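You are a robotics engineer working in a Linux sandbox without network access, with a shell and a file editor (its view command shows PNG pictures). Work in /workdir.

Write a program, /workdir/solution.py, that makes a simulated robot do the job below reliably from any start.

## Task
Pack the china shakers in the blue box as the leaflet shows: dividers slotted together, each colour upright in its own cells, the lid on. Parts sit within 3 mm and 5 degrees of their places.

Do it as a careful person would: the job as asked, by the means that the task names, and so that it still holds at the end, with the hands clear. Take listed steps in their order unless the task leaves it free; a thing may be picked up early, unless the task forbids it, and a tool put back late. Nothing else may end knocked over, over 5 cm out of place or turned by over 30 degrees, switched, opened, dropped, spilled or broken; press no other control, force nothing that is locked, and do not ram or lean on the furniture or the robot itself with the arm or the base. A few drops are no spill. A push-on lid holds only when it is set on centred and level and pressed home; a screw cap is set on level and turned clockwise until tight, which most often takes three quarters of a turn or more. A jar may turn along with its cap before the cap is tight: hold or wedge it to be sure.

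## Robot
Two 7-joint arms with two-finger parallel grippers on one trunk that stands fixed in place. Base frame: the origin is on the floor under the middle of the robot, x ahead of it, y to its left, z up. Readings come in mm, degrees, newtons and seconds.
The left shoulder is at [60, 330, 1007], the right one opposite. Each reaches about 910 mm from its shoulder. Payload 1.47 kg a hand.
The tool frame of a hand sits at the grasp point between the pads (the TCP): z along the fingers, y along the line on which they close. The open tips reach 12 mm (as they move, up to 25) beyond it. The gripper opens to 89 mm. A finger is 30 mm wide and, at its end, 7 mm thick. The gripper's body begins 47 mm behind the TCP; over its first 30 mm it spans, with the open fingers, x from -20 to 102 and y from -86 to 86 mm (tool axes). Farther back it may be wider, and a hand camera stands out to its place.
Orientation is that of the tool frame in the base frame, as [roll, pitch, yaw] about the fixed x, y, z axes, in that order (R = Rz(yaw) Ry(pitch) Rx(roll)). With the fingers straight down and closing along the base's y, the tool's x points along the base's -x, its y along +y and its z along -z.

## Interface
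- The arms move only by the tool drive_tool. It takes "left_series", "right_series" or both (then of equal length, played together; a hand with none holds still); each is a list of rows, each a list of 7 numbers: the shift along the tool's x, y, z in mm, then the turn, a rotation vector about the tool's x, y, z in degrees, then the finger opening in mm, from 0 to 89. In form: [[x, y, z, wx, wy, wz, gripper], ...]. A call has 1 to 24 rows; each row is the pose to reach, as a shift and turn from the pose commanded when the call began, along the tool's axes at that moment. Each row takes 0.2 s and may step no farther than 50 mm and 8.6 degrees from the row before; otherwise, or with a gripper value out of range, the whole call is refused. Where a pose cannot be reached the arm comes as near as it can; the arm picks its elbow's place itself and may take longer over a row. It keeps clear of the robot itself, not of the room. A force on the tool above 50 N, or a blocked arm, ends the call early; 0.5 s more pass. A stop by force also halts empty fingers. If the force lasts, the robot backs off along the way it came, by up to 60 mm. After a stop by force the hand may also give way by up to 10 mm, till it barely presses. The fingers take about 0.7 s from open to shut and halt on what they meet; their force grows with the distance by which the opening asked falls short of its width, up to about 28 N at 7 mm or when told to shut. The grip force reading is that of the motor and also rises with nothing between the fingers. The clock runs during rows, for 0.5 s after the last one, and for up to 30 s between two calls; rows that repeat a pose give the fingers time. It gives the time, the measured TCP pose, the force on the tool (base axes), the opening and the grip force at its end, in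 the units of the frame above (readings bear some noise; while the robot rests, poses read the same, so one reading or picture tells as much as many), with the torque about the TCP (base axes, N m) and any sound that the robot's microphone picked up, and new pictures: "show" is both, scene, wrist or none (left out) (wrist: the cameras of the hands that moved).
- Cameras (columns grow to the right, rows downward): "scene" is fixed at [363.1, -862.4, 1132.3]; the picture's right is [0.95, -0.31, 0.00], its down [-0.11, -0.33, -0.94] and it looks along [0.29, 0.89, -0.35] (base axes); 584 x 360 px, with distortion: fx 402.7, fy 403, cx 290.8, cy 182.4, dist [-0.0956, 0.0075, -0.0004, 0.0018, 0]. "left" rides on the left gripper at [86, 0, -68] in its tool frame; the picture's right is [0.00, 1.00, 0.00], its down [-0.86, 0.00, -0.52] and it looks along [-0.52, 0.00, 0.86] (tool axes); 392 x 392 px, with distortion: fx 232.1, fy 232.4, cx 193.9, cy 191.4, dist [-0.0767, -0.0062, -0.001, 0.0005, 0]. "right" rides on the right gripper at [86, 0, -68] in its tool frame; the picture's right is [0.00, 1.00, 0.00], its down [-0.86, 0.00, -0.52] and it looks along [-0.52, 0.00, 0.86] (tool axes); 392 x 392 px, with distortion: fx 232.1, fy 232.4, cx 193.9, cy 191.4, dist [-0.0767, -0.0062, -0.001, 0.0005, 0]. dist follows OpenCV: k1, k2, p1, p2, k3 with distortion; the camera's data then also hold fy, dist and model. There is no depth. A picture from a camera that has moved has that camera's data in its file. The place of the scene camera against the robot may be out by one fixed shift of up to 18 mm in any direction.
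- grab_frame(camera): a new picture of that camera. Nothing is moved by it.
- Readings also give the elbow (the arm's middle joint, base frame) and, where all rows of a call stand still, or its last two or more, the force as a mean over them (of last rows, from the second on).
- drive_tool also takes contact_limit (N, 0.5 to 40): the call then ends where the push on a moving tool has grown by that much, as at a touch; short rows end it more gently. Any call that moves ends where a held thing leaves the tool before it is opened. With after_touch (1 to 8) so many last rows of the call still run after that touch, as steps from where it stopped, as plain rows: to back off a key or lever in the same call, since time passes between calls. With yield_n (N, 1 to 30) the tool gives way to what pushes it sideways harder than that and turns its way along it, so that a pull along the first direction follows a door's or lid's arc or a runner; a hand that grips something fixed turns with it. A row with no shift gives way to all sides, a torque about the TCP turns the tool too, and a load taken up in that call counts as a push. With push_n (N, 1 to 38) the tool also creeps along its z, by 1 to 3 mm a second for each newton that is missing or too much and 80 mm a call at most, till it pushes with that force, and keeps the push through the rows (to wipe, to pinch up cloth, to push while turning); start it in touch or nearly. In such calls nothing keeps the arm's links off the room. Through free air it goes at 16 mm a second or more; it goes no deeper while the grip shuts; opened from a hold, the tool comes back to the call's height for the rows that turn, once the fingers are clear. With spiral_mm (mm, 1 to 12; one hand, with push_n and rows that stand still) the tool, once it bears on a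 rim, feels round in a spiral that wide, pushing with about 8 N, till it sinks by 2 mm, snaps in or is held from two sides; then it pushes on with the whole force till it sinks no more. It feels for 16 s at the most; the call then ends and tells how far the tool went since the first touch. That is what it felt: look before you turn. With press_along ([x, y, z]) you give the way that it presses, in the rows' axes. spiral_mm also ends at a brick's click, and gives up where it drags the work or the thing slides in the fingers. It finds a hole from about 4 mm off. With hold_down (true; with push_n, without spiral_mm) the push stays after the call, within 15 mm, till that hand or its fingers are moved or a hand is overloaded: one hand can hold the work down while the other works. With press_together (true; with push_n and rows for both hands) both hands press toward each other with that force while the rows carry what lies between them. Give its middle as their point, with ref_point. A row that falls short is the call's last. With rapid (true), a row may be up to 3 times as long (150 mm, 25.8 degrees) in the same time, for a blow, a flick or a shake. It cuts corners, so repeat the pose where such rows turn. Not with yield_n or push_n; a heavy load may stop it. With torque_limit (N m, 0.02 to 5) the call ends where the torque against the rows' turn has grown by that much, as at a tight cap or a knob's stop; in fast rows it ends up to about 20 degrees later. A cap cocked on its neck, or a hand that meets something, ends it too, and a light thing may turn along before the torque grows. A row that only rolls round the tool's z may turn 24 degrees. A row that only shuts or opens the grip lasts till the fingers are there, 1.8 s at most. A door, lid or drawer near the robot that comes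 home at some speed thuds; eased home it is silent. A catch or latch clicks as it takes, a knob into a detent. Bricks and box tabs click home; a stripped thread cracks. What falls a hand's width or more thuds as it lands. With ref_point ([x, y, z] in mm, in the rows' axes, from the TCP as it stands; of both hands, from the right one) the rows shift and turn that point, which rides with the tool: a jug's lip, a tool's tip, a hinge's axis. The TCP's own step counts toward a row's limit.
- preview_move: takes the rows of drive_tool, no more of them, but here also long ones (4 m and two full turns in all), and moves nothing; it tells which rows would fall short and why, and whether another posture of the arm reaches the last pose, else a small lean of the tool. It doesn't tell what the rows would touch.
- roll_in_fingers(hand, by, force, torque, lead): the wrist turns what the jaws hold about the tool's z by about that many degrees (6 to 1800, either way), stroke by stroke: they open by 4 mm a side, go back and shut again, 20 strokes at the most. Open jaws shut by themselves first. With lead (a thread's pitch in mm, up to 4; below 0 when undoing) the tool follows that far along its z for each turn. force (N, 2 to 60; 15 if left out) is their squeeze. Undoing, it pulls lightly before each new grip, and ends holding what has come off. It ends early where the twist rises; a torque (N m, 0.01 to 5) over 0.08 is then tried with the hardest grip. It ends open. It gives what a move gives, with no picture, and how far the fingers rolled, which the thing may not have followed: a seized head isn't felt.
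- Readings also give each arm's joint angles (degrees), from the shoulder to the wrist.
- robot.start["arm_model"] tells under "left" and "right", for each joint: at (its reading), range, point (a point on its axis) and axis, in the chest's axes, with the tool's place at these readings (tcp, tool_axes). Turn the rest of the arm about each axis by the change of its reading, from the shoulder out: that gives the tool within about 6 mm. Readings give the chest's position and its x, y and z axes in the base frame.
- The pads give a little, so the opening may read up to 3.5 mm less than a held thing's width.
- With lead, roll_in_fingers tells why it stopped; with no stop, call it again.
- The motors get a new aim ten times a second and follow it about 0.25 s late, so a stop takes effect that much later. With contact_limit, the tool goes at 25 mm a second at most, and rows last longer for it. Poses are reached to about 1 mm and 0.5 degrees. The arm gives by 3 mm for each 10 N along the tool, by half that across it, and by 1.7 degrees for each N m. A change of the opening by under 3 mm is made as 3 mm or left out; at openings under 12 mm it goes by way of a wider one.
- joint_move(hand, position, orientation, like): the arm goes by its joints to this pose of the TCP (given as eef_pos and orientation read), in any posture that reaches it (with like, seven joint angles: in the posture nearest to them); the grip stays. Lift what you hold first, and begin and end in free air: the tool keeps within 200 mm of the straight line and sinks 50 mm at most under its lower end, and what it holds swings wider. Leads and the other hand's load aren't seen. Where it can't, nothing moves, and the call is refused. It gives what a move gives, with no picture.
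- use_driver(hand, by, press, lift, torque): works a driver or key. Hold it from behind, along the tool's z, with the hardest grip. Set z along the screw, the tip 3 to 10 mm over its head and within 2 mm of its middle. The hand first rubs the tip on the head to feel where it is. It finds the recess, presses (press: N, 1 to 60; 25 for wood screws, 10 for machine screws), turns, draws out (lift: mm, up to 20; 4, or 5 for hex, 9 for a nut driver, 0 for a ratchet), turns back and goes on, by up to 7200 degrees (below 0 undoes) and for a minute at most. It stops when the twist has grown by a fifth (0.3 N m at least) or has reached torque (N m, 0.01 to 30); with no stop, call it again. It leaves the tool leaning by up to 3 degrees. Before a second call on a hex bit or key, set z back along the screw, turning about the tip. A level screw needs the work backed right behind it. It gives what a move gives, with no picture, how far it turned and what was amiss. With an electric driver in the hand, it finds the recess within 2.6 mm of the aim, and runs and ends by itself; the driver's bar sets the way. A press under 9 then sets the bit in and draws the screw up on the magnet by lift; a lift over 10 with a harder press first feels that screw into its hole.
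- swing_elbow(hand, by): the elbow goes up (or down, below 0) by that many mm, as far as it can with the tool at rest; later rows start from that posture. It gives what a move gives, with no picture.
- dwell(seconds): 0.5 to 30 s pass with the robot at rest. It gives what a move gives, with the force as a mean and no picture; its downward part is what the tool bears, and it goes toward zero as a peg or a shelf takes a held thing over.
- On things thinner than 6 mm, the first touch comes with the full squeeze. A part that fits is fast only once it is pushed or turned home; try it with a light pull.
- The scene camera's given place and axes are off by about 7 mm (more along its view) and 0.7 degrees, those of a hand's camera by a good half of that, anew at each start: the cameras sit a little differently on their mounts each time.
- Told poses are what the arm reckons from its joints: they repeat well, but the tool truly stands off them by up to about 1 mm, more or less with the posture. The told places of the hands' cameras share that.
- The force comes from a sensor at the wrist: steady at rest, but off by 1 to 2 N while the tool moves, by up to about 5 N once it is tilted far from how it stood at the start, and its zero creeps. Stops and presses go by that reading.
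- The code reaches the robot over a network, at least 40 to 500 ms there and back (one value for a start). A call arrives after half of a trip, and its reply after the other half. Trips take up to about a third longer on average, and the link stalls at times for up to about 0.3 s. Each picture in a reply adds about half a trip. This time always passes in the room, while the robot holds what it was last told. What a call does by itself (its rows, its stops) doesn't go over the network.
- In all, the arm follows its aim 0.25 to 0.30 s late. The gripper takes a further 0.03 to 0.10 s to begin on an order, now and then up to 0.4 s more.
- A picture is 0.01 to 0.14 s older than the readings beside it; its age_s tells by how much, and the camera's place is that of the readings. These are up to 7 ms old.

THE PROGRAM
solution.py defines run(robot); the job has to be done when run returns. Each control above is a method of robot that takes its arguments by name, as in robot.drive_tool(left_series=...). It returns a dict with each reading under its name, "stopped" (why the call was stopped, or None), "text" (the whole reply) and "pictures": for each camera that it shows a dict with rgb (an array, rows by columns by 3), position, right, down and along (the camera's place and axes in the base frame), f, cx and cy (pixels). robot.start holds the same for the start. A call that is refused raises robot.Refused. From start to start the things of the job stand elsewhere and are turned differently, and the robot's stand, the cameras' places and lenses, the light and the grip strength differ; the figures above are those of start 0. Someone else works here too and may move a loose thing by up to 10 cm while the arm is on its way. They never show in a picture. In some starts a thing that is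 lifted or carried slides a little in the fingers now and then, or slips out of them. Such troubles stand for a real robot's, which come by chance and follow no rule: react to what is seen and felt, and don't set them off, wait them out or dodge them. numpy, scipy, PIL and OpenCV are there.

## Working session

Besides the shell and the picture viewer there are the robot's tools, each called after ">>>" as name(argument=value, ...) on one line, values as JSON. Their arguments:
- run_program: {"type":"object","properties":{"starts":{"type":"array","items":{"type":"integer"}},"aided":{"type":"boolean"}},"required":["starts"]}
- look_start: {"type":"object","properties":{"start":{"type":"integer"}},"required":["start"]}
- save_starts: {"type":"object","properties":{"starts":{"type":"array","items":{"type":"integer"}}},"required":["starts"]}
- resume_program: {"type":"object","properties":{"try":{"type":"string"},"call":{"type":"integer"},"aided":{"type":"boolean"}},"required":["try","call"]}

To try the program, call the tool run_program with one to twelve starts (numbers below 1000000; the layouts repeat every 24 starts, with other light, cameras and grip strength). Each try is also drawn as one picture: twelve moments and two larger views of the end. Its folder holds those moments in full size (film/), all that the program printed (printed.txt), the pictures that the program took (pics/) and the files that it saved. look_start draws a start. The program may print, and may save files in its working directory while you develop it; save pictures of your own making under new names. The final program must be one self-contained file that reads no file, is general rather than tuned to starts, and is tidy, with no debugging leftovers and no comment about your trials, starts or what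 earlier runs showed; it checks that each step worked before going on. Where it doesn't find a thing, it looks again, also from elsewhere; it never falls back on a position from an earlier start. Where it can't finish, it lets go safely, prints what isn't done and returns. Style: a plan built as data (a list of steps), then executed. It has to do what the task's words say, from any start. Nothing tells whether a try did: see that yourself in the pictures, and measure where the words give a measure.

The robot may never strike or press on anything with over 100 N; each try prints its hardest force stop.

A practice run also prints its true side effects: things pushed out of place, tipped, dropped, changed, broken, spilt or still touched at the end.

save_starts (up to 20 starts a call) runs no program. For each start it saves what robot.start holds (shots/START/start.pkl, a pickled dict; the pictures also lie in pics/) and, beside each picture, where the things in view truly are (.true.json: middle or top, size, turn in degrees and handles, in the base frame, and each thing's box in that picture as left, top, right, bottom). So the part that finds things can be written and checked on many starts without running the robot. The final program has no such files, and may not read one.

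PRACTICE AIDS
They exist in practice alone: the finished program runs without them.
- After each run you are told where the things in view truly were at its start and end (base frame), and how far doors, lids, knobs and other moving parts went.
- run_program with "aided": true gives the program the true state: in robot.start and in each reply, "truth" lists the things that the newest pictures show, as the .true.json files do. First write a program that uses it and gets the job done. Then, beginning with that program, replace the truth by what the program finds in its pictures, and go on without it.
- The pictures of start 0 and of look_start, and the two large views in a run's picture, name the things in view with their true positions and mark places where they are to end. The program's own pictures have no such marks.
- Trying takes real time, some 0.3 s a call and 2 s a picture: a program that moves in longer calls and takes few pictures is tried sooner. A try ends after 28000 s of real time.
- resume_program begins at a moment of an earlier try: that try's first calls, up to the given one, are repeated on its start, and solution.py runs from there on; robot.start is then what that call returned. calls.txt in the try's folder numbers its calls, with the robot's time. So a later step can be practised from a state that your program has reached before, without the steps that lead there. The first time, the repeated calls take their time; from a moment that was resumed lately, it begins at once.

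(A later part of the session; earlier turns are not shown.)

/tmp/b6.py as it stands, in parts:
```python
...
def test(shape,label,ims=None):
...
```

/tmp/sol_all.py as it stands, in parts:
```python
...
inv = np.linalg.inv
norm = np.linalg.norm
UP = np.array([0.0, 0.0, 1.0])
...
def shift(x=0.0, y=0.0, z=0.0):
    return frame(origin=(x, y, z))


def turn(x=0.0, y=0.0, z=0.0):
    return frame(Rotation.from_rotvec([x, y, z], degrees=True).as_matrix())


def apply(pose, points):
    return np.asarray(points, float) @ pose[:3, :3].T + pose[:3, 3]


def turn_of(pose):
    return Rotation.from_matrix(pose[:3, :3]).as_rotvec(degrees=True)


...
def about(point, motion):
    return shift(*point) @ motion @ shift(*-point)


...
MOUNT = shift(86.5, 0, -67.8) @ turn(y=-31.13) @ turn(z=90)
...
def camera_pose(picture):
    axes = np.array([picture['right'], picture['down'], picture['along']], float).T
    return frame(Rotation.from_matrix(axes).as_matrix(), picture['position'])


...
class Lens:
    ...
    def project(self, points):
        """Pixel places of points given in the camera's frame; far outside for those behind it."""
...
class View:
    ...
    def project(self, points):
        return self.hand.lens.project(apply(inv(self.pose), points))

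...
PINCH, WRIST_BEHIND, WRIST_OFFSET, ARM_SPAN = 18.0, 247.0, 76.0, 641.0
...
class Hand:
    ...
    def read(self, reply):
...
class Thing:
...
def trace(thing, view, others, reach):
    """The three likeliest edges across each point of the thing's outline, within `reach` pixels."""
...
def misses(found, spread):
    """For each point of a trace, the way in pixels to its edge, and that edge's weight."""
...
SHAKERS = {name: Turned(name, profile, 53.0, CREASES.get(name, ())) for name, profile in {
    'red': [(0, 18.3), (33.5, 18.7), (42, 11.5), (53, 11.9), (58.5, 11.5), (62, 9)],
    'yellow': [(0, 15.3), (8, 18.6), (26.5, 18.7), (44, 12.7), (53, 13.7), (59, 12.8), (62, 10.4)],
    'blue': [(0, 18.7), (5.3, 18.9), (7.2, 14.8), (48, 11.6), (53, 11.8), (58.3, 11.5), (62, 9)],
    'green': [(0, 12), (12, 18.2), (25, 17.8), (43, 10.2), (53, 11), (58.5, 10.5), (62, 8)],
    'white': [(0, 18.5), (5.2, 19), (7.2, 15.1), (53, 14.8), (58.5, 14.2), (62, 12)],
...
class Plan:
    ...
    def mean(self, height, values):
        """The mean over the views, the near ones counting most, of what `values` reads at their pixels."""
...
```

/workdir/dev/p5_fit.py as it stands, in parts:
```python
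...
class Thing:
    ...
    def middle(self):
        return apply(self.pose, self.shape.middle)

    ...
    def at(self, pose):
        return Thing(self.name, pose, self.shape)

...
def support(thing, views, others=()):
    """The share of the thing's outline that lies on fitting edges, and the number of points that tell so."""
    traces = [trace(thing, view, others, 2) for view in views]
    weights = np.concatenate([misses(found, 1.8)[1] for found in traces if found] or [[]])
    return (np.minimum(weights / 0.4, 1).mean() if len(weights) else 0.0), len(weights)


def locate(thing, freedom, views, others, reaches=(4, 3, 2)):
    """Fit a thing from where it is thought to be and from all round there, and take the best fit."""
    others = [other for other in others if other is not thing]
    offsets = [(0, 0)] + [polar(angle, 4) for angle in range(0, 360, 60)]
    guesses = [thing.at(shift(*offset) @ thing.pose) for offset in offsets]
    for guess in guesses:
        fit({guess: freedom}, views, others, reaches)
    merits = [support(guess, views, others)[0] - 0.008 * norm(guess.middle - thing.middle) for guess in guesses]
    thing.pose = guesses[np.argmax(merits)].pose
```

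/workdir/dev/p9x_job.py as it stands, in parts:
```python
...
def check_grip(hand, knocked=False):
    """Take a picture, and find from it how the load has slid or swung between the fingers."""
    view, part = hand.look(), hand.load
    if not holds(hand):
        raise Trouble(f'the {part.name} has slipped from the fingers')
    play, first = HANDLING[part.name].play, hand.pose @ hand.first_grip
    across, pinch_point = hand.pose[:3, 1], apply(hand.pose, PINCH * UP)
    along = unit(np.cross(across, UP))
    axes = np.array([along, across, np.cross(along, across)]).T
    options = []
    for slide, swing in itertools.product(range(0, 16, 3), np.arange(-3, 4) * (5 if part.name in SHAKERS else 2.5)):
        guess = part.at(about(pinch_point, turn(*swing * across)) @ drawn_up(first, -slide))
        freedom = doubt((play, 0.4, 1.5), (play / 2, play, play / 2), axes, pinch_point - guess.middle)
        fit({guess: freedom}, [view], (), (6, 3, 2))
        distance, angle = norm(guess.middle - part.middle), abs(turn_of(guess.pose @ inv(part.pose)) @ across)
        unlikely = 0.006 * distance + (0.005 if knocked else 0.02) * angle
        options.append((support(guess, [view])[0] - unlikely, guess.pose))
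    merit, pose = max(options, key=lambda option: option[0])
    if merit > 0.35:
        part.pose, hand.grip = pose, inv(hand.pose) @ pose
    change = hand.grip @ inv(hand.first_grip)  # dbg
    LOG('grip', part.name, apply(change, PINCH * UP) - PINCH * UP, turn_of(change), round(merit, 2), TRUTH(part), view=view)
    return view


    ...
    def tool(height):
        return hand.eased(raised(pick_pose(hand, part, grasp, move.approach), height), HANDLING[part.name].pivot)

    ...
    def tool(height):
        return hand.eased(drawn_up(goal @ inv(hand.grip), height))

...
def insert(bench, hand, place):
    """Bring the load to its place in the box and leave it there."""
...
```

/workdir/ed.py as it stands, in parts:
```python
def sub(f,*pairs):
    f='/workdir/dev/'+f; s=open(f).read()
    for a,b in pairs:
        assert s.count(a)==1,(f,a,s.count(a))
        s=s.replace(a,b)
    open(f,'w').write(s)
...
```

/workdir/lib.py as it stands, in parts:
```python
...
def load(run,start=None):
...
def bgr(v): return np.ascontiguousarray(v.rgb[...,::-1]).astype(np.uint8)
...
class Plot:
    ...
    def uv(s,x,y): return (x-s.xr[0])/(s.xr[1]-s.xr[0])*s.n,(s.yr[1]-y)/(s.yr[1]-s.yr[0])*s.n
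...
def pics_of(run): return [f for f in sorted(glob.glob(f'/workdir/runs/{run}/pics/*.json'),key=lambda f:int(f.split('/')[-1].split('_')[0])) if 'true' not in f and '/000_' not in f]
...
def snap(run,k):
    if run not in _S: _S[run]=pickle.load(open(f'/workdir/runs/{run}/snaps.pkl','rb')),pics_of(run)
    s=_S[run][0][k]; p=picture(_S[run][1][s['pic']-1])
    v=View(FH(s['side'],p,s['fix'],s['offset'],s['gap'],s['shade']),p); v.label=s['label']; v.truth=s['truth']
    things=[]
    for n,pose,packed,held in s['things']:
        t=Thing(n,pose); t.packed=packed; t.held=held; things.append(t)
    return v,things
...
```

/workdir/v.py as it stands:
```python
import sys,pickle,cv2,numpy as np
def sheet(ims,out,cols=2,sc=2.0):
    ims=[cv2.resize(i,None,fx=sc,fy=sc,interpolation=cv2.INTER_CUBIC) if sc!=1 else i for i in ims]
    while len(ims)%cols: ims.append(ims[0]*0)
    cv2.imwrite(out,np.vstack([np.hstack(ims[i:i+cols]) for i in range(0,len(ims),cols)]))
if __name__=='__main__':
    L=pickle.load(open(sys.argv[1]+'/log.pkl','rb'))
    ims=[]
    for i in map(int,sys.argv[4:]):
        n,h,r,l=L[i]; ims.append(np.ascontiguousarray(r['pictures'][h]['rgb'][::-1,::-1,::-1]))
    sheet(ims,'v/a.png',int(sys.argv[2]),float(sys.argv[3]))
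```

```bash
cd /workdir; export OMP_NUM_THREADS=1 OPENBLAS_NUM_THREADS=1; (python3 /tmp/s3.py 022_start60 022_start69 022_start51 022_start54 021_start28 021_start29 021_start30 > /tmp/o1.txt 2>&1 &  python3 /tmp/s3.py 022_start56 022_start57 022_start63 021_start31 021_start32 021_start34 021_start61 > /tmp/o2.txt 2>&1; wait); cat /tmp/o1.txt /tmp/o2.txt; python3 /tmp/b6.py black
```

```text
022_start60 {} [0.79, 0.86] {'other': 0, 'FALSE': 0.36}
022_start69 {} [0.84, 0.82] {'other': 0, 'FALSE': 0.0}
022_start51 {} [0.73, 0.84] {'other': 0, 'FALSE': 0.45}
022_start54 {} [0.5, 0.87] {'other': 0, 'FALSE': 0.42}
021_start28 {} [0.84, 0.89] {'other': 0, 'FALSE': 0.43}
021_start29 {} [0.85, 0.87] {'other': 0, 'FALSE': 0.37}
021_start30 {} [0.88, 0.56] {'other': 0, 'FALSE': 0.0}
022_start56 {} [0.92, 0.86] {'other': 0, 'FALSE': 0.38}
022_start57 {} [0.89, 0.88] {'other': 0, 'FALSE': 0.0}
022_start63 {} [0.82, 0.87] {'other': 0, 'FALSE': 0.0}
021_start31 {} [0.84, 0.86] {'other': 0, 'FALSE': 0.0}
021_start32 {} [0.92, 0.89] {'other': 0, 'FALSE': 0.45}
021_start34 {} [0.8, 0.9] {'other': 0, 'FALSE': 0.45}
021_start61 {} [0.9, 0.88] {'other': 0, 'FALSE': 0.0}
now [0.58 1.06 1.55 0.63 0.84 5.28 1.43 0.62 0.69 0.87 0.39 0.14 0.36 0.96] 0.8620652364352132
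```

```bash
cd /workdir; export OMP_NUM_THREADS=1 OPENBLAS_NUM_THREADS=1; cat >> /tmp/b6.py <<'E'
if len(sys.argv)>2:
    ims=[]; test(SHAKERS[name],'now',ims); sheet([ims[int(k)] for k in sys.argv[2:]],'v/a.png',4,1)
E
python3 /tmp/b6.py black 2 4 5 6; grep -n "PLACED black" runs/021_start29/dbg.txt
```

```text
now [0.58 1.06 1.55 0.63 0.84 5.28 1.43 0.62 0.69 0.87 0.39 0.14 0.36 0.96] 0.8620652364352132
now [0.58 1.06 1.55 0.63 0.84 5.28 1.43 0.62 0.69 0.87 0.39 0.14 0.36 0.96] 0.8620652364352132
255:PLACED black [0.1 0.5 -0.1] [0. -0. -0.] 0.2  694.5
392:PLACED black [-0. -0.6 0.1] [-0.1 -0.1 0.] 0.2  1060.8
437:PLACED black [-1.6 2.5 0.1] [0.2 -0.1 -0.] 1.3  1123.3
456:PLACED black [-2.2 0.6 -0.1] [0.1 0.1 -0.] 1.0  1155.1
```

View /workdir/v/a.png

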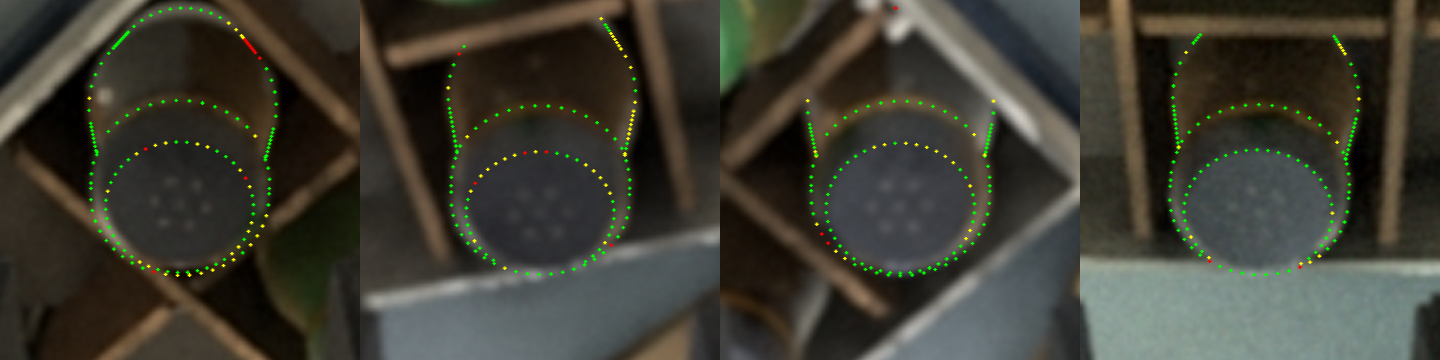

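```bash
cd /workdir; sed -n 1,60p runs/022_start63/dbg.txt | cut -c1-190
```

```text
calib [8.7 8.9 9.1 8.7 10. 9.9] [-0.3 0.1 2. -1.6 0.5 1.7 -0.3 0.4 -0.3] [0.3 -0.1 2.7 -2.3 -2.2 -1.9 -0.1 0.3 0.1]
stock 22 20 {} 84.5
box_way [680.1 190.1 740. -111.6] [584.1 158.1 740. -87.6] []
relay black (array([720., -40., 748.]), 0)
clasp right black [550.7 -246.3 780.4] 0 lean [5.8 1.6] spin 5 cost 8.4 98.8
#0 see black [550.7 -246.7 780.4] 0 0.69 152 
#1 see black [550.8 -246.9 780.7] 0 0.65 151 
#2 see black [551.1 -247. 781.1] 0 0.57 149 
shut 32.9 31.4 [-0.1 0.2 0.2] [0.3 0.2 -0.] F [-0.3 0.1 0.]
#3 grip black [-0. 0.1 0.3] [0. 0. 0.] 0.66 
inland [549.6 -247.] [665.5 -278.1]
#4 grip black [0. 0.1 -0.] [0. 0. 0.] 0.57 
ease row 14 (right hand): F changed by as muc [0.6 0.4 16.3] 0.4 F [-0.2 -0.3 0.2] gap 32.9
#5 see black [718.7 -40.4 779.] 0 0.81 137 
box_way [680.1 190.1 740. -111.6] [584.1 158.1 740. -87.6] []
relay blue (array([740., 320., 740.]), 0)
clasp left blue [556. -146.7 779.4] 0 lean [0. -0.] spin -1 cost 5.5 84.5
#6 see blue [554.1 -147. 779.4] 0 0.89 127 true[-0.1 1. -0.4] t0
#7 see blue [554. -147.1 779.4] 0 0.86 129 true[-0. 1.1 -0.4] t0
#8 see blue [554.1 -147.1 779.5] 0 0.8 131 true[-0.1 1.1 -0.5] t0
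shut 23.4 23.6 [-0.2 0.4 -0.2] [-0. -0.4 -0.] F [-0.3 0.1 0.4]
#9 grip blue [-0. 0.2 0.2] [-0. 0. -0.] 0.84 true[-0.4 0.5 -0.2] t0
inland [553.8 -147.6] [617.4 -83.9]
#10 grip blue [0. 0.1 0.1] [-0. 0. -0.] 0.95 true[-1.3 0.5 -0.6] t0
ease row 15 (left hand): F changed by as much [0.5 -0.2 14.3] 0.4 F [-0.2 -0.2 0.8] gap 23.4
#11 see blue [739.6 320.2 771.] 0 0.79 143 true[-0.6 0.8 -0.] t0
box_way [680.1 190.1 740. -111.6] [584.1 158.1 740. -87.6] []
relay white (array([600., -100., 748.]), 0)
clasp right white [558.7 -77.6 779.6] 0 lean [0. -0.] spin 3 cost 7.5 169.1
#12 see white [558.2 -78.3 779.6] 0 0.91 127 true[-1.2 1.3 -0.6] t0
#13 see white [558.3 -78.3 779.7] 0 0.89 127 true[-1.3 1.3 -0.7] t0
#14 see white [558.3 -78.4 779.3] 0 0.79 125 true[-1.3 1.4 -0.3] t0
shut 30.1 29.6 [-0.4 -0.5 0.2] [-0.1 0. -0.4] F [0. -0.4 0.1]
#15 grip white [0. 0. 0.2] [0. 0. -0.] 0.96 true[-1.3 1.8 -0.7] t0
inland [558.7 -78.7] [665. -107.2]
#16 grip white [0. 0.1 0.2] [0. 0. -0.] 0.9 true[-1.3 1.2 -0.7] t0
ease row 15 (right hand): F changed by as muc [0.6 -0.3 14.1] 0.2 F [-0.3 -0.3 0.3] gap 30.1
#17 see white [600.8 -100.1 779.2] 0 0.91 127 true[-1.8 1.1 -0.2] t0
box_way [680.1 190.1 740. -111.6] [584.1 158.1 740. -87.6] []
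#18 see red [549.8 21.8 775.2] 19 0.88 452 true[-0.8 1.2 -0.2] t18
relay red (array([640., 680., 740.]), 0)
clasp left red [549.8 21.8 775.2] 19 lean [0.2 -12.9] spin -36 cost 9.0 257.2
#19 see red [549.2 21.5 775.2] 19 0.84 165 true[-0.2 1.5 -0.2] t18
#20 see red [549.2 21.6 775.3] 19 0.77 165 true[-0.2 1.4 -0.3] t18
#21 see red [549.3 21.5 775.4] 19 0.73 159 true[-0.3 1.5 -0.4] t18
shut 24.1 23.8 [-0.2 0.1 0.7] [0.3 0.3 -0.4] F [-0.4 -0.1 0.1]
#22 grip red [0. -0.2 -0.2] [0. -0. -0.] 0.76 true[-0.2 1.2 -0.5] t18
inland [549.1 32.7] [645.7 58.6]
#23 grip red [0. -0.3 0.] [0. 0. -0.] 0.74 true[-0.7 0.5 1.] t2
ease row 16 (left hand): F changed by as much [0.4 -0.3 13.7] 0.6 F [0.1 0.1 0.4] gap 24.1
#24 see red [640.9 679.3 771.] 0 0.69 163 true[-1.9 0.7 -0.] t0
box_way [680.1 190.1 740. -111.6] [584.1 142.1 740. -87.6] []
#25 see blue [686.1 21.7 775.] 16 0.91 390 true[-1.1 1.3 -0.] t16
relay blue (array([760., 60., 740.]), 0)
clasp left blue [686.1 21.7 775.] 16 lean [5.8 -5.5] spin 85 cost 7.8 310.7
#26 see blue [686. 21.6 775.2] 16 0.92 128 true[-1. 1.4 -0.2] t16
#27 see blue [686. 21.8 775.5] 16 0.92 137 true[-1. 1.2 -0.5] t16
#28 see blue [686.1 21.7 775.3] 16 0.76 141 true[-1.1 1.3 -0.3] t16
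shut 24.1 23.6 [0.4 0.1 0.] [-0.1 -0.4 0.1] F [0.1 0.2 0.4]
#29 grip blue [0. 0.1 0.5] [-0. 0. -0.] 0.79 true[-0.9 1. 0.2] t16
```

```bash
cd /workdir; awk '/clasp .* long divider/{f=1} f{print; n++} n>75{exit}' runs/022_start63/dbg.txt | cut -c1-170
```

```text
clasp right long divider [764.8 -133.1 766.8] 0 lean [2.3 16.3] spin 73 cost 21.3 376.0
#39 see long divider [764.4 -133.1 766.9] 0 0.73 144 true[-1.4 1.1 1.1] t0 y0.2
#40 see long divider [764.4 -132.3 767.3] 0 0.64 122 true[-1.4 0.3 0.7] t0 y0.2
#41 see long divider [764.4 -132.2 767.7] 1 0.73 98 true[-1.4 0.2 0.3] t0 y0.2
shut 2.8 3 [1. 1. 0.2] [1.6 -0.6 0.6] F [-0.2 -1.1 -0.7]
#42 grip long divider [-0.2 0.1 0.4] [-0. -0.1 0.2] 0.77 true[-1.3 0.2 1.2] t2 y0.2
inland [762.5 -130.8] [762.5 -130.8]
insert long divider (0, 0) lean [6.2 15.5] spin 30 slack 7
#43 grip long divider [-0.2 0.3 0.4] [0. -0.2 0.1] 0.71 true[-2.3 0.1 1.1] t1 y0.1
#44 measure_box [0.3 0.6 -0. -0.1] 0.91 243 true[-1.4 0.5 0.2] t0 y0.0
#45 grip long divider [-0.2 0.3 0.2] [0. -0.1 0.1] 0.75 true[-2.3 0.5 0.5] t1 y0.1
#46 measure_box [0. -0.1 0.3 0.] 1.0 192 true[-1.5 0.6 -0.1] t0 y-0.0
miss [0.3 -0. 0.4] [-0.1 -0.1 -0.1] TRUE[-0.1 0.7 50.] t1
ease row 9 (right hand): F changed by as much [0. -0.1 9.7] 0.5 F [-0.4 -0.9 0.6] gap 2.8
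touched -0.3
ease row 8 (right hand): F changed by as much [0.7 0.5 15.] 0.2 F [-0.1 -1.1 -0.1] gap 2.8
pressed -1.0 [-0.1 -1.1 -0.1] [0.3, -0.09, 0.01]
#47 measure_box [-0. 0.6 -0.3 0.1] 0.93 820 true[-1.4 1. 0.2] t0 y-0.1
#48 see long divider [658.4 147.2 763.3] 6 0.61 607 true[-3.4 1.8 0.7] t0 y-0.1
PLACED long divider [-0.8 -4.9 -0.3] [-6.2 -0. -0.1] 2.1 TRUE[-0.7 -0.6 0.] t0 422.8
box_way [633.4 158. 739.8 -111.9] [] []
#49 measure_box [0.1 -0.2 0.5 -0.] 0.9 863 true[-1.5 1.2 -0.2] t0 y-0.1
#50 see long divider [656.8 149.3 765.7] 0 0.9 655 true[-1.8 -0.3 -1.7] t0 y-0.0
clasp left long divider [656.8 149.3 765.7] 0 lean [0.2 0.1] spin 84 cost 14.1 439.5
#51 see long divider [656.6 149.7 765.8] 0 0.96 139 true[-1.6 -0.7 -1.8] t0 y0.0
#52 see long divider [656.7 149.9 765.8] 0 0.8 134 true[-1.7 -0.9 -1.8] t0 y0.0
#53 see long divider [656.6 149.8 765.4] 0 0.89 108 true[-1.6 -0.8 -1.4] t0 y0.0
shut 2.8 3 [-0. -0.2 0.4] [0. 0.1 0.3] F [-0.2 0. 0.3]
#54 grip long divider [-0.9 0.1 0.8] [0. -0.1 0.] 0.83 true[-1.5 -0.1 -0.7] t0 y-0.3
inland [658.9 155.7] [658.9 155.7]
insert long divider (0, 0) lean [0.1 -0.] spin 84 slack 83
#55 grip long divider [-1.5 0.1 0.8] [0. 7.1 -0.1] 0.75 true[-1.6 0.3 0.5] t0 y-0.4
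#56 measure_box [-0.2 -0.2 -0.6 0.2] 0.96 271 true[-1.3 0.4 0.3] t0 y-0.3
#57 grip long divider [1. 0.1 3.6] [0. 7.4 -0.2] 0.81 true[-1.9 -0.8 3.4] t7 y-0.2
#58 measure_box [-0.3 0.2 0.3 0.1] 0.98 227 true[-1. 0.2 -0.] t0 y-0.3
miss [2.4 -0.3 -3.5] [-0.1 -0.3 -0.1] TRUE[1.2 0.2 49.] t7
#59 grip long divider [1.3 0.2 3.9] [0. 7.4 -0.2] 0.83 true[-2.3 -1.8 3.4] t7 y-0.2
#60 measure_box [0.2 -0.2 0. -0.] 0.98 236 true[-1.1 0.4 -0.] t0 y-0.3
miss [0.5 -0.3 -0.5] [-0.1 -0.2 -0.1] TRUE[-2. -0. 52.] t7
ease row 9 (left hand): F changed by as much [0.9 0.3 9.8] 0.7 F [0. -0.1 0.1] gap 2.8
touched 15.84
insert long divider (0, 0) lean [-2.7 -6.9] spin 84 slack 79
#61 grip long divider [-0.4 0.2 4.4] [0. 7. -0.3] 0.73 true[-1.1 0. 4.6] t12 y-0.3
#62 measure_box [-0.4 -0.6 -0.3 0.1] 0.99 274 true[-0.8 1. 0.3] t0 y-0.4
#63 grip long divider [-0.5 0.2 4.6] [0. 7. -0.2] 0.82 true[-1.1 0.4 4.5] t12 y-0.2
#64 measure_box [-0.1 0.1 0.1 0.] 0.98 234 true[-0.7 1. 0.2] t0 y-0.4
miss [-0.6 0.3 -0.3] [0. 0.3 -0.2] TRUE[-1. 0.4 53.] t12
ease row 9 (left hand): F changed by as much [1.2 0.3 8.3] 0.3 F [-0.1 -0.1 1.] gap 2.8
touched 14.26
insert long divider (1.5, 0) lean [-2.5 -6.5] spin 84 slack 79
#65 grip long divider [-0.5 0.2 4.5] [0. 7. -0.3] 0.8 true[-1.7 -0.1 4.7] t12 y-0.5
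#66 measure_box [0.4 0.4 -0.2 -0.] 0.98 274 true[-1.1 0.6 0.4] t0 y-0.4
#67 grip long divider [-0.6 0.1 3.] [0. 6.6 -0.2] 0.79 true[-0.7 0.2 3.2] t12 y-0.4
#68 measure_box [-0.3 -0.1 0.1 0.] 0.98 237 true[-0.8 0.7 0.2] t0 y-0.4
miss [-0.2 0.5 1.] [-0. 0.4 -0.1] TRUE[1.2 0.2 53.] t12
ease row 8 (left hand): F changed by as much [0.8 0.2 9.7] 0.1 F [-0.7 -0.2 1.] gap 2.8
touched 15.74
insert long divider (-1.5, 0) lean [-2.4 -6.2] spin 85 slack 80
#69 grip long divider [-0.4 0.2 4.3] [0. 6.9 -0.3] 0.77 true[-1.6 0.5 4.9] t11 y-0.5
#70 measure_box [0.6 1.5 -0.1 0.1] 0.98 274 true[-1.3 1.2 0.3] t0 y0.5
#71 grip long divider [-0.4 0.2 4.4] [0. 7. -0.2] 0.82 true[-1.3 0. 5.] t12 y-0.4
#72 measure_box [-0.2 0.2 0. 0.] 0.99 224 true[-1.1 0.9 0.3] t0 y0.4
miss [-0.7 -0.2 -0.8] [-0. -0.1 -0.2] TRUE[-3.3 -0.3 53.] t12
ease row 9 (left hand): F changed by as much [0.4 -0.2 9.7] 0.7 F [-0.1 -0.1 0.4] gap 2.8
touched 15.75
insert long divider (0, 1.5) lean [-2.5 -6.6] spin 84 slack 81
#73 grip long divider [2.7 0.3 11.5] [0. 7. -0.3] 0.76 true[-2. -1.4 11.8] t12 y0.0
#74 measure_box [0. -0.2 0. 0.1] 0.98 274 true[-1.2 1.1 0.3] t0 y0.3
#75 grip long divider [3. 0.4 11.2] [0. 7.2 -0.4] 0.79 true[-2.4 -2.1 12.3] t12 y0.0
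#76 measure_box [-0.2 0.1 -0. 0.] 0.98 251 true[-1. 1. 0.3] t0 y0.3
miss [1. -0.7 -1.] [-0.1 -0.5 0.3] TRUE[-2.7 1. 60.] t12
#77 grip long divider [3. 0.4 12.7] [0. 8.2 -0.3] 0.78 true[-2.1 -1.9 14.] t13 y-0.5
#78 measure_box [0.2 0. 0.1 -0.] 1.0 241 true[-1.2 1. 0.2] t0 y0.3
miss [0.4 0.6 -0.8] [-0. -1. -0.2] TRUE[-3.1 1.9 62.] t13
#79 grip long divider [3.2 0.3 12.] [0. 8. -0.3] 0.78 true[-2.6 -2.2 13.1] t14 y-0.4
#80 measure_box [-0.3 0. 0.2 -0.] 0.99 228 true[-1. 0.9 0.] t0 y0.4
```

```bash
cd /workdir; export OMP_NUM_THREADS=1 OPENBLAS_NUM_THREADS=1; cat > /tmp/d1.py <<'E'
import sys; sys.path.insert(0,'/workdir')
from lib import *
run='022_start63'; ims=[]
for k in (42,43,45,54,55,57,59,61,63,73,75):
    v,th=snap(run,k); t=[t for t in th if t.held][0]
    a=cv2.resize(bgr(v)[:,194-22:194+22],None,fx=2.6,fy=2.6,interpolation=cv2.INTER_CUBIC)
    f=trace(t,v,(),2); uv=v.project(apply(t.pose,f.points)); w=misses(f,1.8)[1]
    cross=np.abs(f.normals[:,1])>.7
    for p,x in zip(uv[cross],w[cross]): cv2.line(a,(0,int((p[1]+.5)*2.6)),(18,int((p[1]+.5)*2.6)),(0,255,0) if x>.3 else (0,0,255) if x<.1 else (0,255,255),1)
    cv2.putText(a,str(k),(3,14),0,.5,(0,255,255)); ims.append(a)
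    print(k,len(w),cross.sum(),[ (x['name'],x['tilt']) for x in v.truth if 'long' in x['name']])
cv2.imwrite('v/a.png',np.hstack(ims))
E
python3 /tmp/d1.py
```

```text
42 71 15 [('long divider', 2), ('long divider', 0)]
43 71 15 [('long divider', 1), ('long divider', 0)]
45 71 15 [('long divider', 1), ('long divider', 0)]
54 82 30 [('long divider', 0), ('long divider', 0)]
55 86 20 [('long divider', 0), ('long divider', 0)]
57 90 20 [('long divider', 7), ('long divider', 0)]
59 90 20 [('long divider', 7), ('long divider', 0)]
61 88 20 [('long divider', 12), ('long divider', 0)]
63 88 20 [('long divider', 12), ('long divider', 0)]
73 98 30 [('long divider', 12), ('long divider', 0)]
75 98 30 [('long divider', 12), ('long divider', 0)]
```

View /workdir/v/a.png

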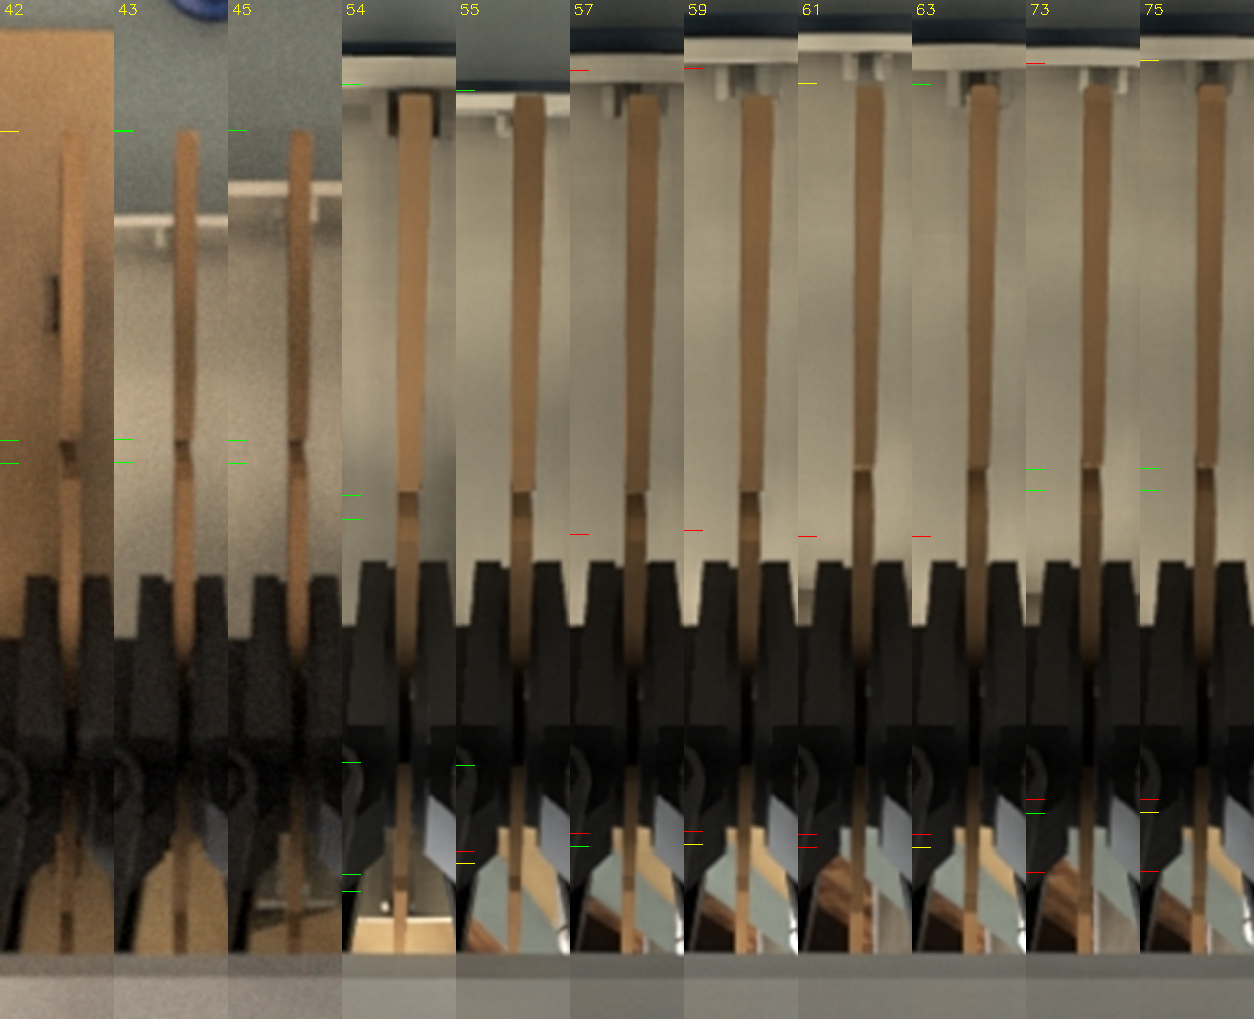

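```bash
cd /workdir; export OMP_NUM_THREADS=1 OPENBLAS_NUM_THREADS=1; ls runs | grep -v "^00\|^01[0-4]" | tr '\n' ' '; for r in runs/01[5-9]* runs/02*; do [ -f $r/snaps.pkl ] && echo -n "$(basename $r):$(grep -c 'grip .*divider.*true' $r/dbg.txt)/$(grep -c 'grip .*divider' $r/dbg.txt) "; done; echo; grep -h "grip .*divider" runs/01[7-9]*/dbg.txt runs/02*/dbg.txt | python3 -c "
import sys,re,numpy as np
R=[]
for l in sys.stdin:
    m=re.findall(r'\[(.*?)\]',l); a=[float(x) for x in m[0].split()]; b=[float(x) for x in m[1].split()]
    R.append((a[0],a[2],b[1],'long' in l))
R=np.array(R)
for long in (0,1):
    r=R[R[:,3]==long]; print(long,len(r),[np.percentile(np.abs(r[:,k]),[50,90,97,99]).round(1) for k in range(3)])
"
```

```text
015_start50 015_start52 015_start53 016_start60 016_start61 016_start62 016_start63 016_start74 017_start67 017_start71 017_start74 018_start60 018_start62 018_start65 018_start66 018_start68 018_start70 018_start71 019_start24 019_start25 019_start33 019_start35 019_start60 019_start62 019_start68 020_start24 020_start26 020_start27 020_start35 020_start60 020_start62 020_start68 021_start28 021_start29 021_start30 021_start31 021_start32 021_start34 021_start61 022_start51 022_start54 022_start56 022_start57 022_start60 022_start63 022_start69 015_start50:0/0 015_start52:0/0 015_start53:0/0 016_start60:0/0 016_start61:17/17 016_start62:0/0 016_start63:19/19 016_start74:6/6 017_start67:16/16 017_start71:0/0 017_start74:20/20 018_start60:3/3 018_start62:16/16 018_start65:16/16 018_start66:16/16 018_start68:0/0 018_start70:16/16 018_start71:15/15 019_start24:0/0 019_start25:20/20 019_start33:18/18 019_start35:0/0 019_start60:0/0 019_start62:0/0 019_start68:0/0 020_start24:24/24 020_start26:18/18 020_start27:18/18 020_start35:15/15 020_start60:21/21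 020_start62:18/18 020_start68:17/17 021_start28:16/16 021_start29:25/25 021_start30:18/18 021_start31:16/16 021_start32:18/18 021_start34:17/17 021_start61:17/17 022_start51:0/0 022_start54:0/0 022_start56:26/26 022_start57:18/18 022_start60:0/0 022_start63:47/47 022_start69:0/0 
0 279 [array([0.2, 0.5, 0.7, 1.3]), array([0.2, 2.7, 2.9, 5.5]), array([0.2, 0.9, 2.5, 4.7])]
1 226 [array([0.4, 1.2, 2.6, 3. ]), array([ 0.7,  5.2,  9.5, 11.4]), array([0.5, 4.8, 7.1, 7.5])]
```

```bash
cd /workdir; export OMP_NUM_THREADS=1 OPENBLAS_NUM_THREADS=1; cat > /tmp/g2.py <<'E'
import sys,re; sys.path.insert(0,'/workdir')
import lib
from lib import *
key=sys.argv[1]; runs=sys.argv[2:]
class H: pass
E=[]
for run in runs:
    S=pickle.load(open(f'/workdir/runs/{run}/snaps.pkl','rb')); L={int(l.split()[0][1:]):l for l in open(f'/workdir/runs/{run}/dbg.txt') if l.startswith('#')}
    txt=open(f'/workdir/runs/{run}/dbg.txt').read().split('\n'); knock={}; kn=False
    for l in txt:
        if l.startswith('shut'): kn=False; n=0
        if l.startswith('insert'): n+=1; kn=n>1
        if l.startswith('#'): knock[int(l.split()[0][1:])]=kn
    for k,s in enumerate(S):
        if not re.match('grip .*('+key+')',s['label']): continue
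        try: v,th=snap(run,k)
        except Exception as e: print('skip',run,k); break
        t=[t for t in th if t.held][0]; old=t.at(t.pose)
        m=re.findall(r'\[(.*?)\]',L[k]); a=np.array([float(x) for x in m[0].split()]); b=[float(x) for x in m[1].split()]
        ch=shift(*a)@about(PINCH*UP,turn(*b))
        h=H(); h.pose=v.tool; h.gap=v.gap; h.look=lambda:v; h.load=t
        if S[k-1]['label'].startswith('see'): first=grip=inv(ch)@inv(v.tool)@t.pose
        h.first_grip=first; h.grip=grip; t.pose=v.tool@grip
        check_grip(h,knock[k]); grip=h.grip; c2=grip@inv(first); p=apply(c2,PINCH*UP)-PINCH*UP
        c=[x for x in v.truth or [] if x['name'].startswith(t.name) and 'box' not in x['name']]
        if not c: continue
        x=min(c,key=lambda x:norm(np.array(x['centre'])-t.middle))
        if norm(np.array(x['centre'])-t.middle)>30: continue
        e=[(abs(u.tilt-x['tilt']),x['centre'][2]-u.middle[2],norm((np.array(x['centre'])-u.middle)[:2])) for u in (old,t)]
        E.append(e)
        if max(e[0][0],e[1][0])>2.2 or abs(e[1][1])>3: print(run,k,t.name,'true',x['tilt'],'old',np.round(e[0],1),'new',np.round(e[1],1),'change',p.round(1),turn_of(c2)[1].round(1),flush=True)
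E=np.abs(np.array(E)); print(len(E),'old',np.percentile(E[:,0],[50,90,99],axis=0).T.round(1).tolist(),'new',np.percentile(E[:,1],[50,90,99],axis=0).T.round(1).tolist())
E
A="022_start63 022_start56 022_start57 020_start24 020_start26 020_start27 020_start35"; B="020_start60 020_start62 020_start68 019_start25 019_start33 018_start62 018_start65 018_start66 018_start70 018_start71"
echo "$A" > /tmp/A; echo "$B" > /tmp/B
python3 - <<'E'
from ed import sub
sub('p5_fit.py',('''def locate(''','''def even_support(thing, view):
    """Like `support`, but the few edges across a slim thing count as much as the many along it."""
    found = trace(thing, view, (), 2)
    if not found:
        return 0.0
    shares, weights = np.minimum(misses(found, 1.8)[1] / 0.4, 1), found.normals ** 2
    return ((shares @ weights + 1) / (weights.sum(0) + 2)).mean()


def locate('''))
sub('p9x_job.py',("options.append((support(guess, [view])[0] - unlikely, guess.pose))","options.append((even_support(guess, view) - unlikely, guess.pose))"))
E
time (python3 /tmp/g2.py divider $A > /tmp/o1.txt 2>&1 & python3 /tmp/g2.py divider $B > /tmp/o2.txt 2>&1; wait); cat /tmp/o1.txt /tmp/o2.txt
```

```text
022_start63 55 long divider true 0 old [7.2 0.5 1.6] new [0.8 0.4 1.6] change [-1.6  0.2  1.6] -0.8
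022_start63 57 long divider true 7 old [6.7 3.4 2. ] new [ 0.3 -0.5  1.4] change [-0.6  0.1  0.6] -0.2
022_start63 59 long divider true 7 old [6.7 3.4 3. ] new [ 0.5 -1.9  3. ] change [ 0.9  0.1 -0.7] 0.6
022_start63 61 long divider true 12 old [11.5  4.6  1.1] new [ 2.1 -2.2  1. ] change [-1.   0.1 -0.9] -7.2
022_start63 63 long divider true 12 old [11.8  4.5  1.1] new [ 2.7 -1.6  1. ] change [-1.5  0.1  0. ] -7.5
022_start63 65 long divider true 12 old [11.9  4.7  1.8] new [ 2.3 -1.7  1.4] change [-1.5  0.1 -0.3] -7.4
022_start63 67 long divider true 12 old [11.7  3.2  0.7] new [ 2.5 -1.3  0.7] change [-1.5  0.1  0.2] -7.6
022_start63 69 long divider true 11 old [10.4  4.9  1.7] new [ 2.8 -1.4  1.5] change [-1.   0.  -0.5] -7.4
022_start63 71 long divider true 12 old [11.9  5.   1.3] new [ 2.4 -1.1  1.1] change [-1.2  0.1 -0.1] -7.5
022_start63 73 long divider true 12 old [11.4 11.8  2.4] new [ 2.  -1.6  1.2] change [-1.4  0.1 -0.1] -7.5
022_start63 75 long divider true 12 old [11.5 12.3  3.2] new [ 2.2 -0.9  1.1] change [-1.4  0.1  0.1] -7.5
022_start63 77 long divider true 13 old [11.9 14.   2.9] new [ 1.7 -0.9  1. ] change [-1.4  0.1  0. ] -7.5
022_start63 79 long divider true 14 old [13.5 13.1  3.4] new [ 2.  -1.1  1.2] change [-1.5  0.   0.1] -7.5
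022_start63 81 long divider true 13 old [12.3 12.2  3.1] new [ 2.6 -1.1  1.6] change [-1.5  0.  -0.3] -7.4
022_start63 83 long divider true 13 old [12.4 11.4  2.8] new [ 2.2 -1.5  1.3] change [-1.6  0.1 -0.2] -7.4
022_start63 85 long divider true 13 old [11.9 10.8  3.2] new [ 1.7 -0.6  0.8] change [-1.5  0.  -0.2] -7.5
022_start63 87 long divider true 11 old [10.2  7.2  1.8] new [ 1.7 -1.5  1.1] change [-0.7  0.  -1.1] -7.1
022_start63 89 long divider true 11 old [10.2  7.5  1.5] new [ 1.7 -0.7  1.2] change [-1.5  0.1  0.1] -7.6
022_start63 91 long divider true 10 old [9.6 8.3 1.8] new [ 1.5 -0.9  0.6] change [-1.2  0.1 -0.5] -7.3
022_start63 93 long divider true 10 old [9.7 6.7 1.3] new [ 1.9 -0.4  1.4] change [-1.5  0.1 -0.1] -7.4
022_start63 95 long divider true 10 old [9.7 6.6 1.4] new [ 1.7 -1.1  0.9] change [-1.5  0.1  0.1] -7.6
022_start63 97 long divider true 10 old [9.5 8.2 1.9] new [ 1.8 -0.8  1.1] change [-1.5  0.1 -0.1] -7.4
022_start63 99 long divider true 11 old [10.7  6.7  2. ] new [ 1.3 -1.4  1.5] change [-1.1  0.1 -0.1] -7.4
022_start63 100 long divider true 11 old [10.7  8.5  1.6] new [1.6 0.6 1.1] change [-1.3  0.1  1. ] -7.9
022_start63 101 long divider true 11 old [10.7  6.8  2.1] new [ 1.3 -0.6  1.8] change [-0.5  0.1  0.2] -7.6
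022_start63 102 long divider true 11 old [10.6  8.3  1.9] new [0.9 1.8 1.6] change [-1.4  0.1  2. ] -7.3
022_start63 103 long divider true 12 old [11.6  7.9  1.3] new [7.  0.1 0.6] change [-0.7  0.  -0. ] 0.0
022_start63 109 long divider true 13 old [ 3.7 -2.1  1.2] new [1.  0.2 1.3] change [0.1 0.1 0.7] -0.3
022_start63 110 long divider true 4 old [3.9 5.5 1.6] new [0.6 0.5 1.5] change [-0.   0.1  0.9] -0.2
022_start63 112 long divider true 4 old [ 3.8 -2.1  1.5] new [0.7 0.5 1.5] change [-0.   0.1  0.9] -0.3
022_start63 114 long divider true 4 old [ 3.7 -2.2  0.8] new [0.5 0.1 0.8] change [-0.   0.1  0.9] -0.3
022_start63 123 long divider true 0 old [0.1 1.6 1.9] new [ 4.2 -0.8  2. ] change [ 1.6  0.1 -1.1] -4.3
022_start63 125 long divider true 0 old [0.2 1.8 1.8] new [4.6 0.1 1.8] change [ 1.1  0.1 -0.4] -4.7
022_start56 48 long divider true 3 old [ 2.8 -1.7  2.1] new [ 2.9 -1.7  2.1] change [-0.7  0.1  1.7] -0.5
022_start56 61 long divider true 1 old [0.6 3.6 2.4] new [0.6 3.5 2.4] change [0.7 0.2 1.6] 0.5
022_start56 100 short divider true 1 old [ 4.1 -0.8  2.7] new [ 4.2 -0.8  2.7] change [-1.7 -0.1 -1. ] -5.2
022_start56 101 short divider true 5 old [4.4 0.2 1.3] new [4.4 0.2 1.3] change [ 1.  -0.1  0.1] -4.7
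022_start56 103 short divider true 5 old [ 4.4 -0.2  1.6] new [ 4.4 -0.1  1.6] change [ 1.2 -0.1  0.2] -4.7
022_start56 105 short divider true 5 old [4.9 0.2 1.3] new [4.9 0.2 1.4] change [ 1.6 -0.1  0.3] -4.5
022_start56 107 short divider true 4 old [3.4 0.1 0.8] new [3.4 0.1 0.8] change [ 1.  -0.1  0.1] -4.7
020_start24 90 short divider true 0 old [0.2 0.4 1.1] new [5.1 0.2 0.6] change [-0.6  0.4 -0.5] 5.1
020_start26 43 short divider true 0 old [ 2.3 -0.4  1.7] new [ 0.1 -0.5  1.4] change [-0.  -0.1  0.1] 0.0
020_start27 27 long divider true 0 old [0.6 0.2 0.5] new [4.6 0.3 0.5] change [-0.1  0.3  1.6] -4.4
020_start27 46 short divider true 0 old [ 0.2 -0.4  1.6] new [ 5.2 -0.6  1.6] change [-0.3 -0.4 -0.2] 5.1
020_start27 61 short divider true 0 old [ 0.2 -0.7  0.9] new [ 2.9 -0.5  1. ] change [ 0.5 -0.4  0.1] -2.7
020_start27 72 short divider true 0 old [ 0.5 -0.3  1.7] new [ 5.5 -0.3  1.8] change [-0.1 -0.4  0. ] 4.9
020_start35 59 long divider true 0 old [0.3 0.2 2.1] new [ 3.9 -4.   1.7] change [-0.1 -0.  -2.8] -4.0
166 old [[0.5, 10.5, 12.3], [1.0, 6.6, 12.6], [1.5, 2.4, 3.3]] new [[0.5, 2.7, 5.3], [0.6, 1.6, 3.1], [1.4, 2.2, 2.8]]
020_start60 93 long divider true 0 old [0.1 0.6 1.4] new [ 2.3 -0.1  1.7] change [ 0.3  0.2 -0.6] -2.3
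020_start60 101 short divider true 0 old [ 2.9 -1.   0.7] new [ 2.9 -1.1  0.8] change [-0.5  0.1 -0.3] 2.8
020_start60 114 short divider true 0 old [2.5 5.2 1.5] new [ 0.2 -0.9  1.6] change [-0.3 -0.2 -0.3] 0.0
020_start60 146 short divider true 0 old [3.9 0.7 0.8] new [3.9 1.1 0.8] change [0.2 0.3 1.7] 4.4
020_start60 148 short divider true 4 old [3.3 1.9 0.5] new [3.2 1.9 0.5] change [0.4 0.4 2.6] 4.7
020_start68 91 short divider true 0 old [0.4 5.4 0.6] new [0.4 5.4 0.6] change [-0.5  0.3  5.5] 0.1
020_start68 92 short divider true 0 old [0.1 2.6 1. ] new [0.2 5.1 1.2] change [-0.6  0.3  4.9] 0.1
020_start68 94 short divider true 0 old [0.1 1.7 1.7] new [0.2 4.3 1.9] change [-0.5  0.3  4.9] 0.2
019_start25 60 long divider true 1 old [5.9 1.4 1.1] new [ 0.5 -2.4  1.2] change [-0.3  0.2 -1.9] -0.1
019_start33 94 short divider true 0 old [0.7 0.8 1.3] new [3.2 0.5 1.1] change [-0.   0.1  0.2] 2.7
019_start33 95 short divider true 0 old [0.4 1.2 1.6] new [0.3 3.7 1.4] change [-0.   0.2  2.8] -0.4
019_start33 99 short divider true 0 old [0.2 1.1 2. ] new [0.3 3.6 1.7] change [-0.1  0.1  2.9] -0.2
019_start33 107 short divider true 0 old [0.5 0.9 1.6] new [5.1 0.9 1.5] change [-0.6  0.1 -0.3] 5.2
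019_start33 108 short divider true 0 old [0.7 1.  1.1] new [4.5 0.8 0.9] change [-0.6  0.1 -0.5] 4.9
019_start33 119 short divider true 1 old [0.5 3.  1.6] new [0.5 3.  1.6] change [-0.1  0.1  2.7] -0.1
019_start33 121 short divider true 0 old [0.2 3.3 1.1] new [0.2 3.3 1.1] change [-0.2  0.1  2.5] 0.2
019_start33 123 short divider true 0 old [0.1 3.5 0.9] new [0.1 3.5 0.9] change [-0.1  0.1  2.5] 0.2
018_start62 184 short divider true 0 old [0.1 0.3 1.6] new [ 5.  -0.   1.9] change [-0.4 -0.2 -0.5] 4.9
018_start62 185 short divider true 0 old [ 0.4 -2.2  1.1] new [ 4.9 -2.4  1.2] change [-0.3  0.1 -0.1] 4.6
018_start62 187 short divider true 0 old [ 0.1 -1.9  1.5] new [ 4.8 -2.1  1.4] change [-0.2  0.1 -0.2] 4.8
173 old [[0.5, 1.1, 3.4], [0.7, 2.4, 5.6], [1.3, 2.1, 2.7]] new [[0.4, 1.1, 4.9], [0.7, 2.1, 4.5], [1.3, 2.1, 2.7]]
real	1m57.067s
user	3m41.957s
sys	0m1.099s
```

```bash
cd /workdir; export OMP_NUM_THREADS=1 OPENBLAS_NUM_THREADS=1; cat > /tmp/g3.py <<'E'
import sys,re; sys.path.insert(0,'/workdir')
import lib
from lib import *
key=sys.argv[1]; runs=sys.argv[2:]; N=0
for run in runs:
    S=pickle.load(open(f'/workdir/runs/{run}/snaps.pkl','rb')); L={int(l.split()[0][1:]):l for l in open(f'/workdir/runs/{run}/dbg.txt') if l.startswith('#')}
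    P=pics_of(run); out=[]
    def flush():
        global N
        if out:
            N+=1; o=np.array([x[1:] for x in out])
            if np.abs(o[:,0]).max()>1.6 or np.abs(o[:,3]-o[0,3]).max()>1.5 or abs(o[0,3])>2.5: print(run,name,out[0][0],' '.join(f'({x[1]:.0f};{x[2]:.1f},{x[4]:.1f})' for x in out[:8]))
        out.clear()
    for k,s in enumerate(S):
        if not re.match('grip .*('+key+')',s['label']) or not s['truth']: continue
        pic=json.load(open(P[s['pic']-1])); tool=shift(*s['offset'])@camera_pose(pic)@inv(MOUNT)
        nm,pose=[(n,p) for n,p,_,h in s['things'] if h][0]
        m=re.findall(r'\[(.*?)\]',L[k]); a=np.array([float(x) for x in m[0].split()]); b=[float(x) for x in m[1].split()]
        ch=shift(*a)@about(PINCH*UP,turn(*b))
        if S[k-1]['label'].startswith('see'): flush()
        name=nm
        t=Thing(nm,tool@inv(ch)@inv(tool)@pose)
        c=[x for x in s['truth'] if x['name'].startswith(t.name) and 'box' not in x['name']]
        if not c: continue
        x=min(c,key=lambda x:norm(np.array(x['centre'])-t.middle))
        d=tool[:3,:3].T@(np.array(x['centre'])-t.middle)
        if norm(d)<30: out.append((k,x['tilt']-t.tilt,*d))
    flush()
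print(N)
E
python3 /tmp/g3.py divider $(cat /tmp/A /tmp/B) 016_start61 016_start63 016_start74 017_start67 017_start74
```

```text
022_start63 long divider 54 (-0;-1.6,1.5) (-0;-1.7,1.1) (-0;-0.7,1.1) (-0;-1.5,1.6) (5;-1.2,0.6) (5;-1.0,0.9) (5;-1.7,0.7) (5;-0.9,0.5)
022_start56 long divider 45 (-1;-1.6,-0.5) (1;-2.6,-0.5) (3;-2.9,3.0) (2;-2.7,3.0)
020_start68 long divider 43 (-0;-3.1,9.6) (-0;-3.5,9.2) (-0;-3.3,8.6) (0;-3.4,9.0)
018_start62 long divider 149 (-0;-0.5,1.9) (1;-0.2,3.2) (0;-0.8,3.4) (0;-0.1,3.6)
018_start62 short divider 184 (-0;1.3,-0.5) (-0;0.0,2.3) (-0;-0.7,1.9)
018_start71 long divider 31 (-0;-0.7,0.7) (-0;-0.3,3.0) (-0;-0.4,2.5)
016_start61 short divider 42 (-1;-0.6,0.6) (-0;1.2,4.2) (-0;1.8,4.2)
114
```

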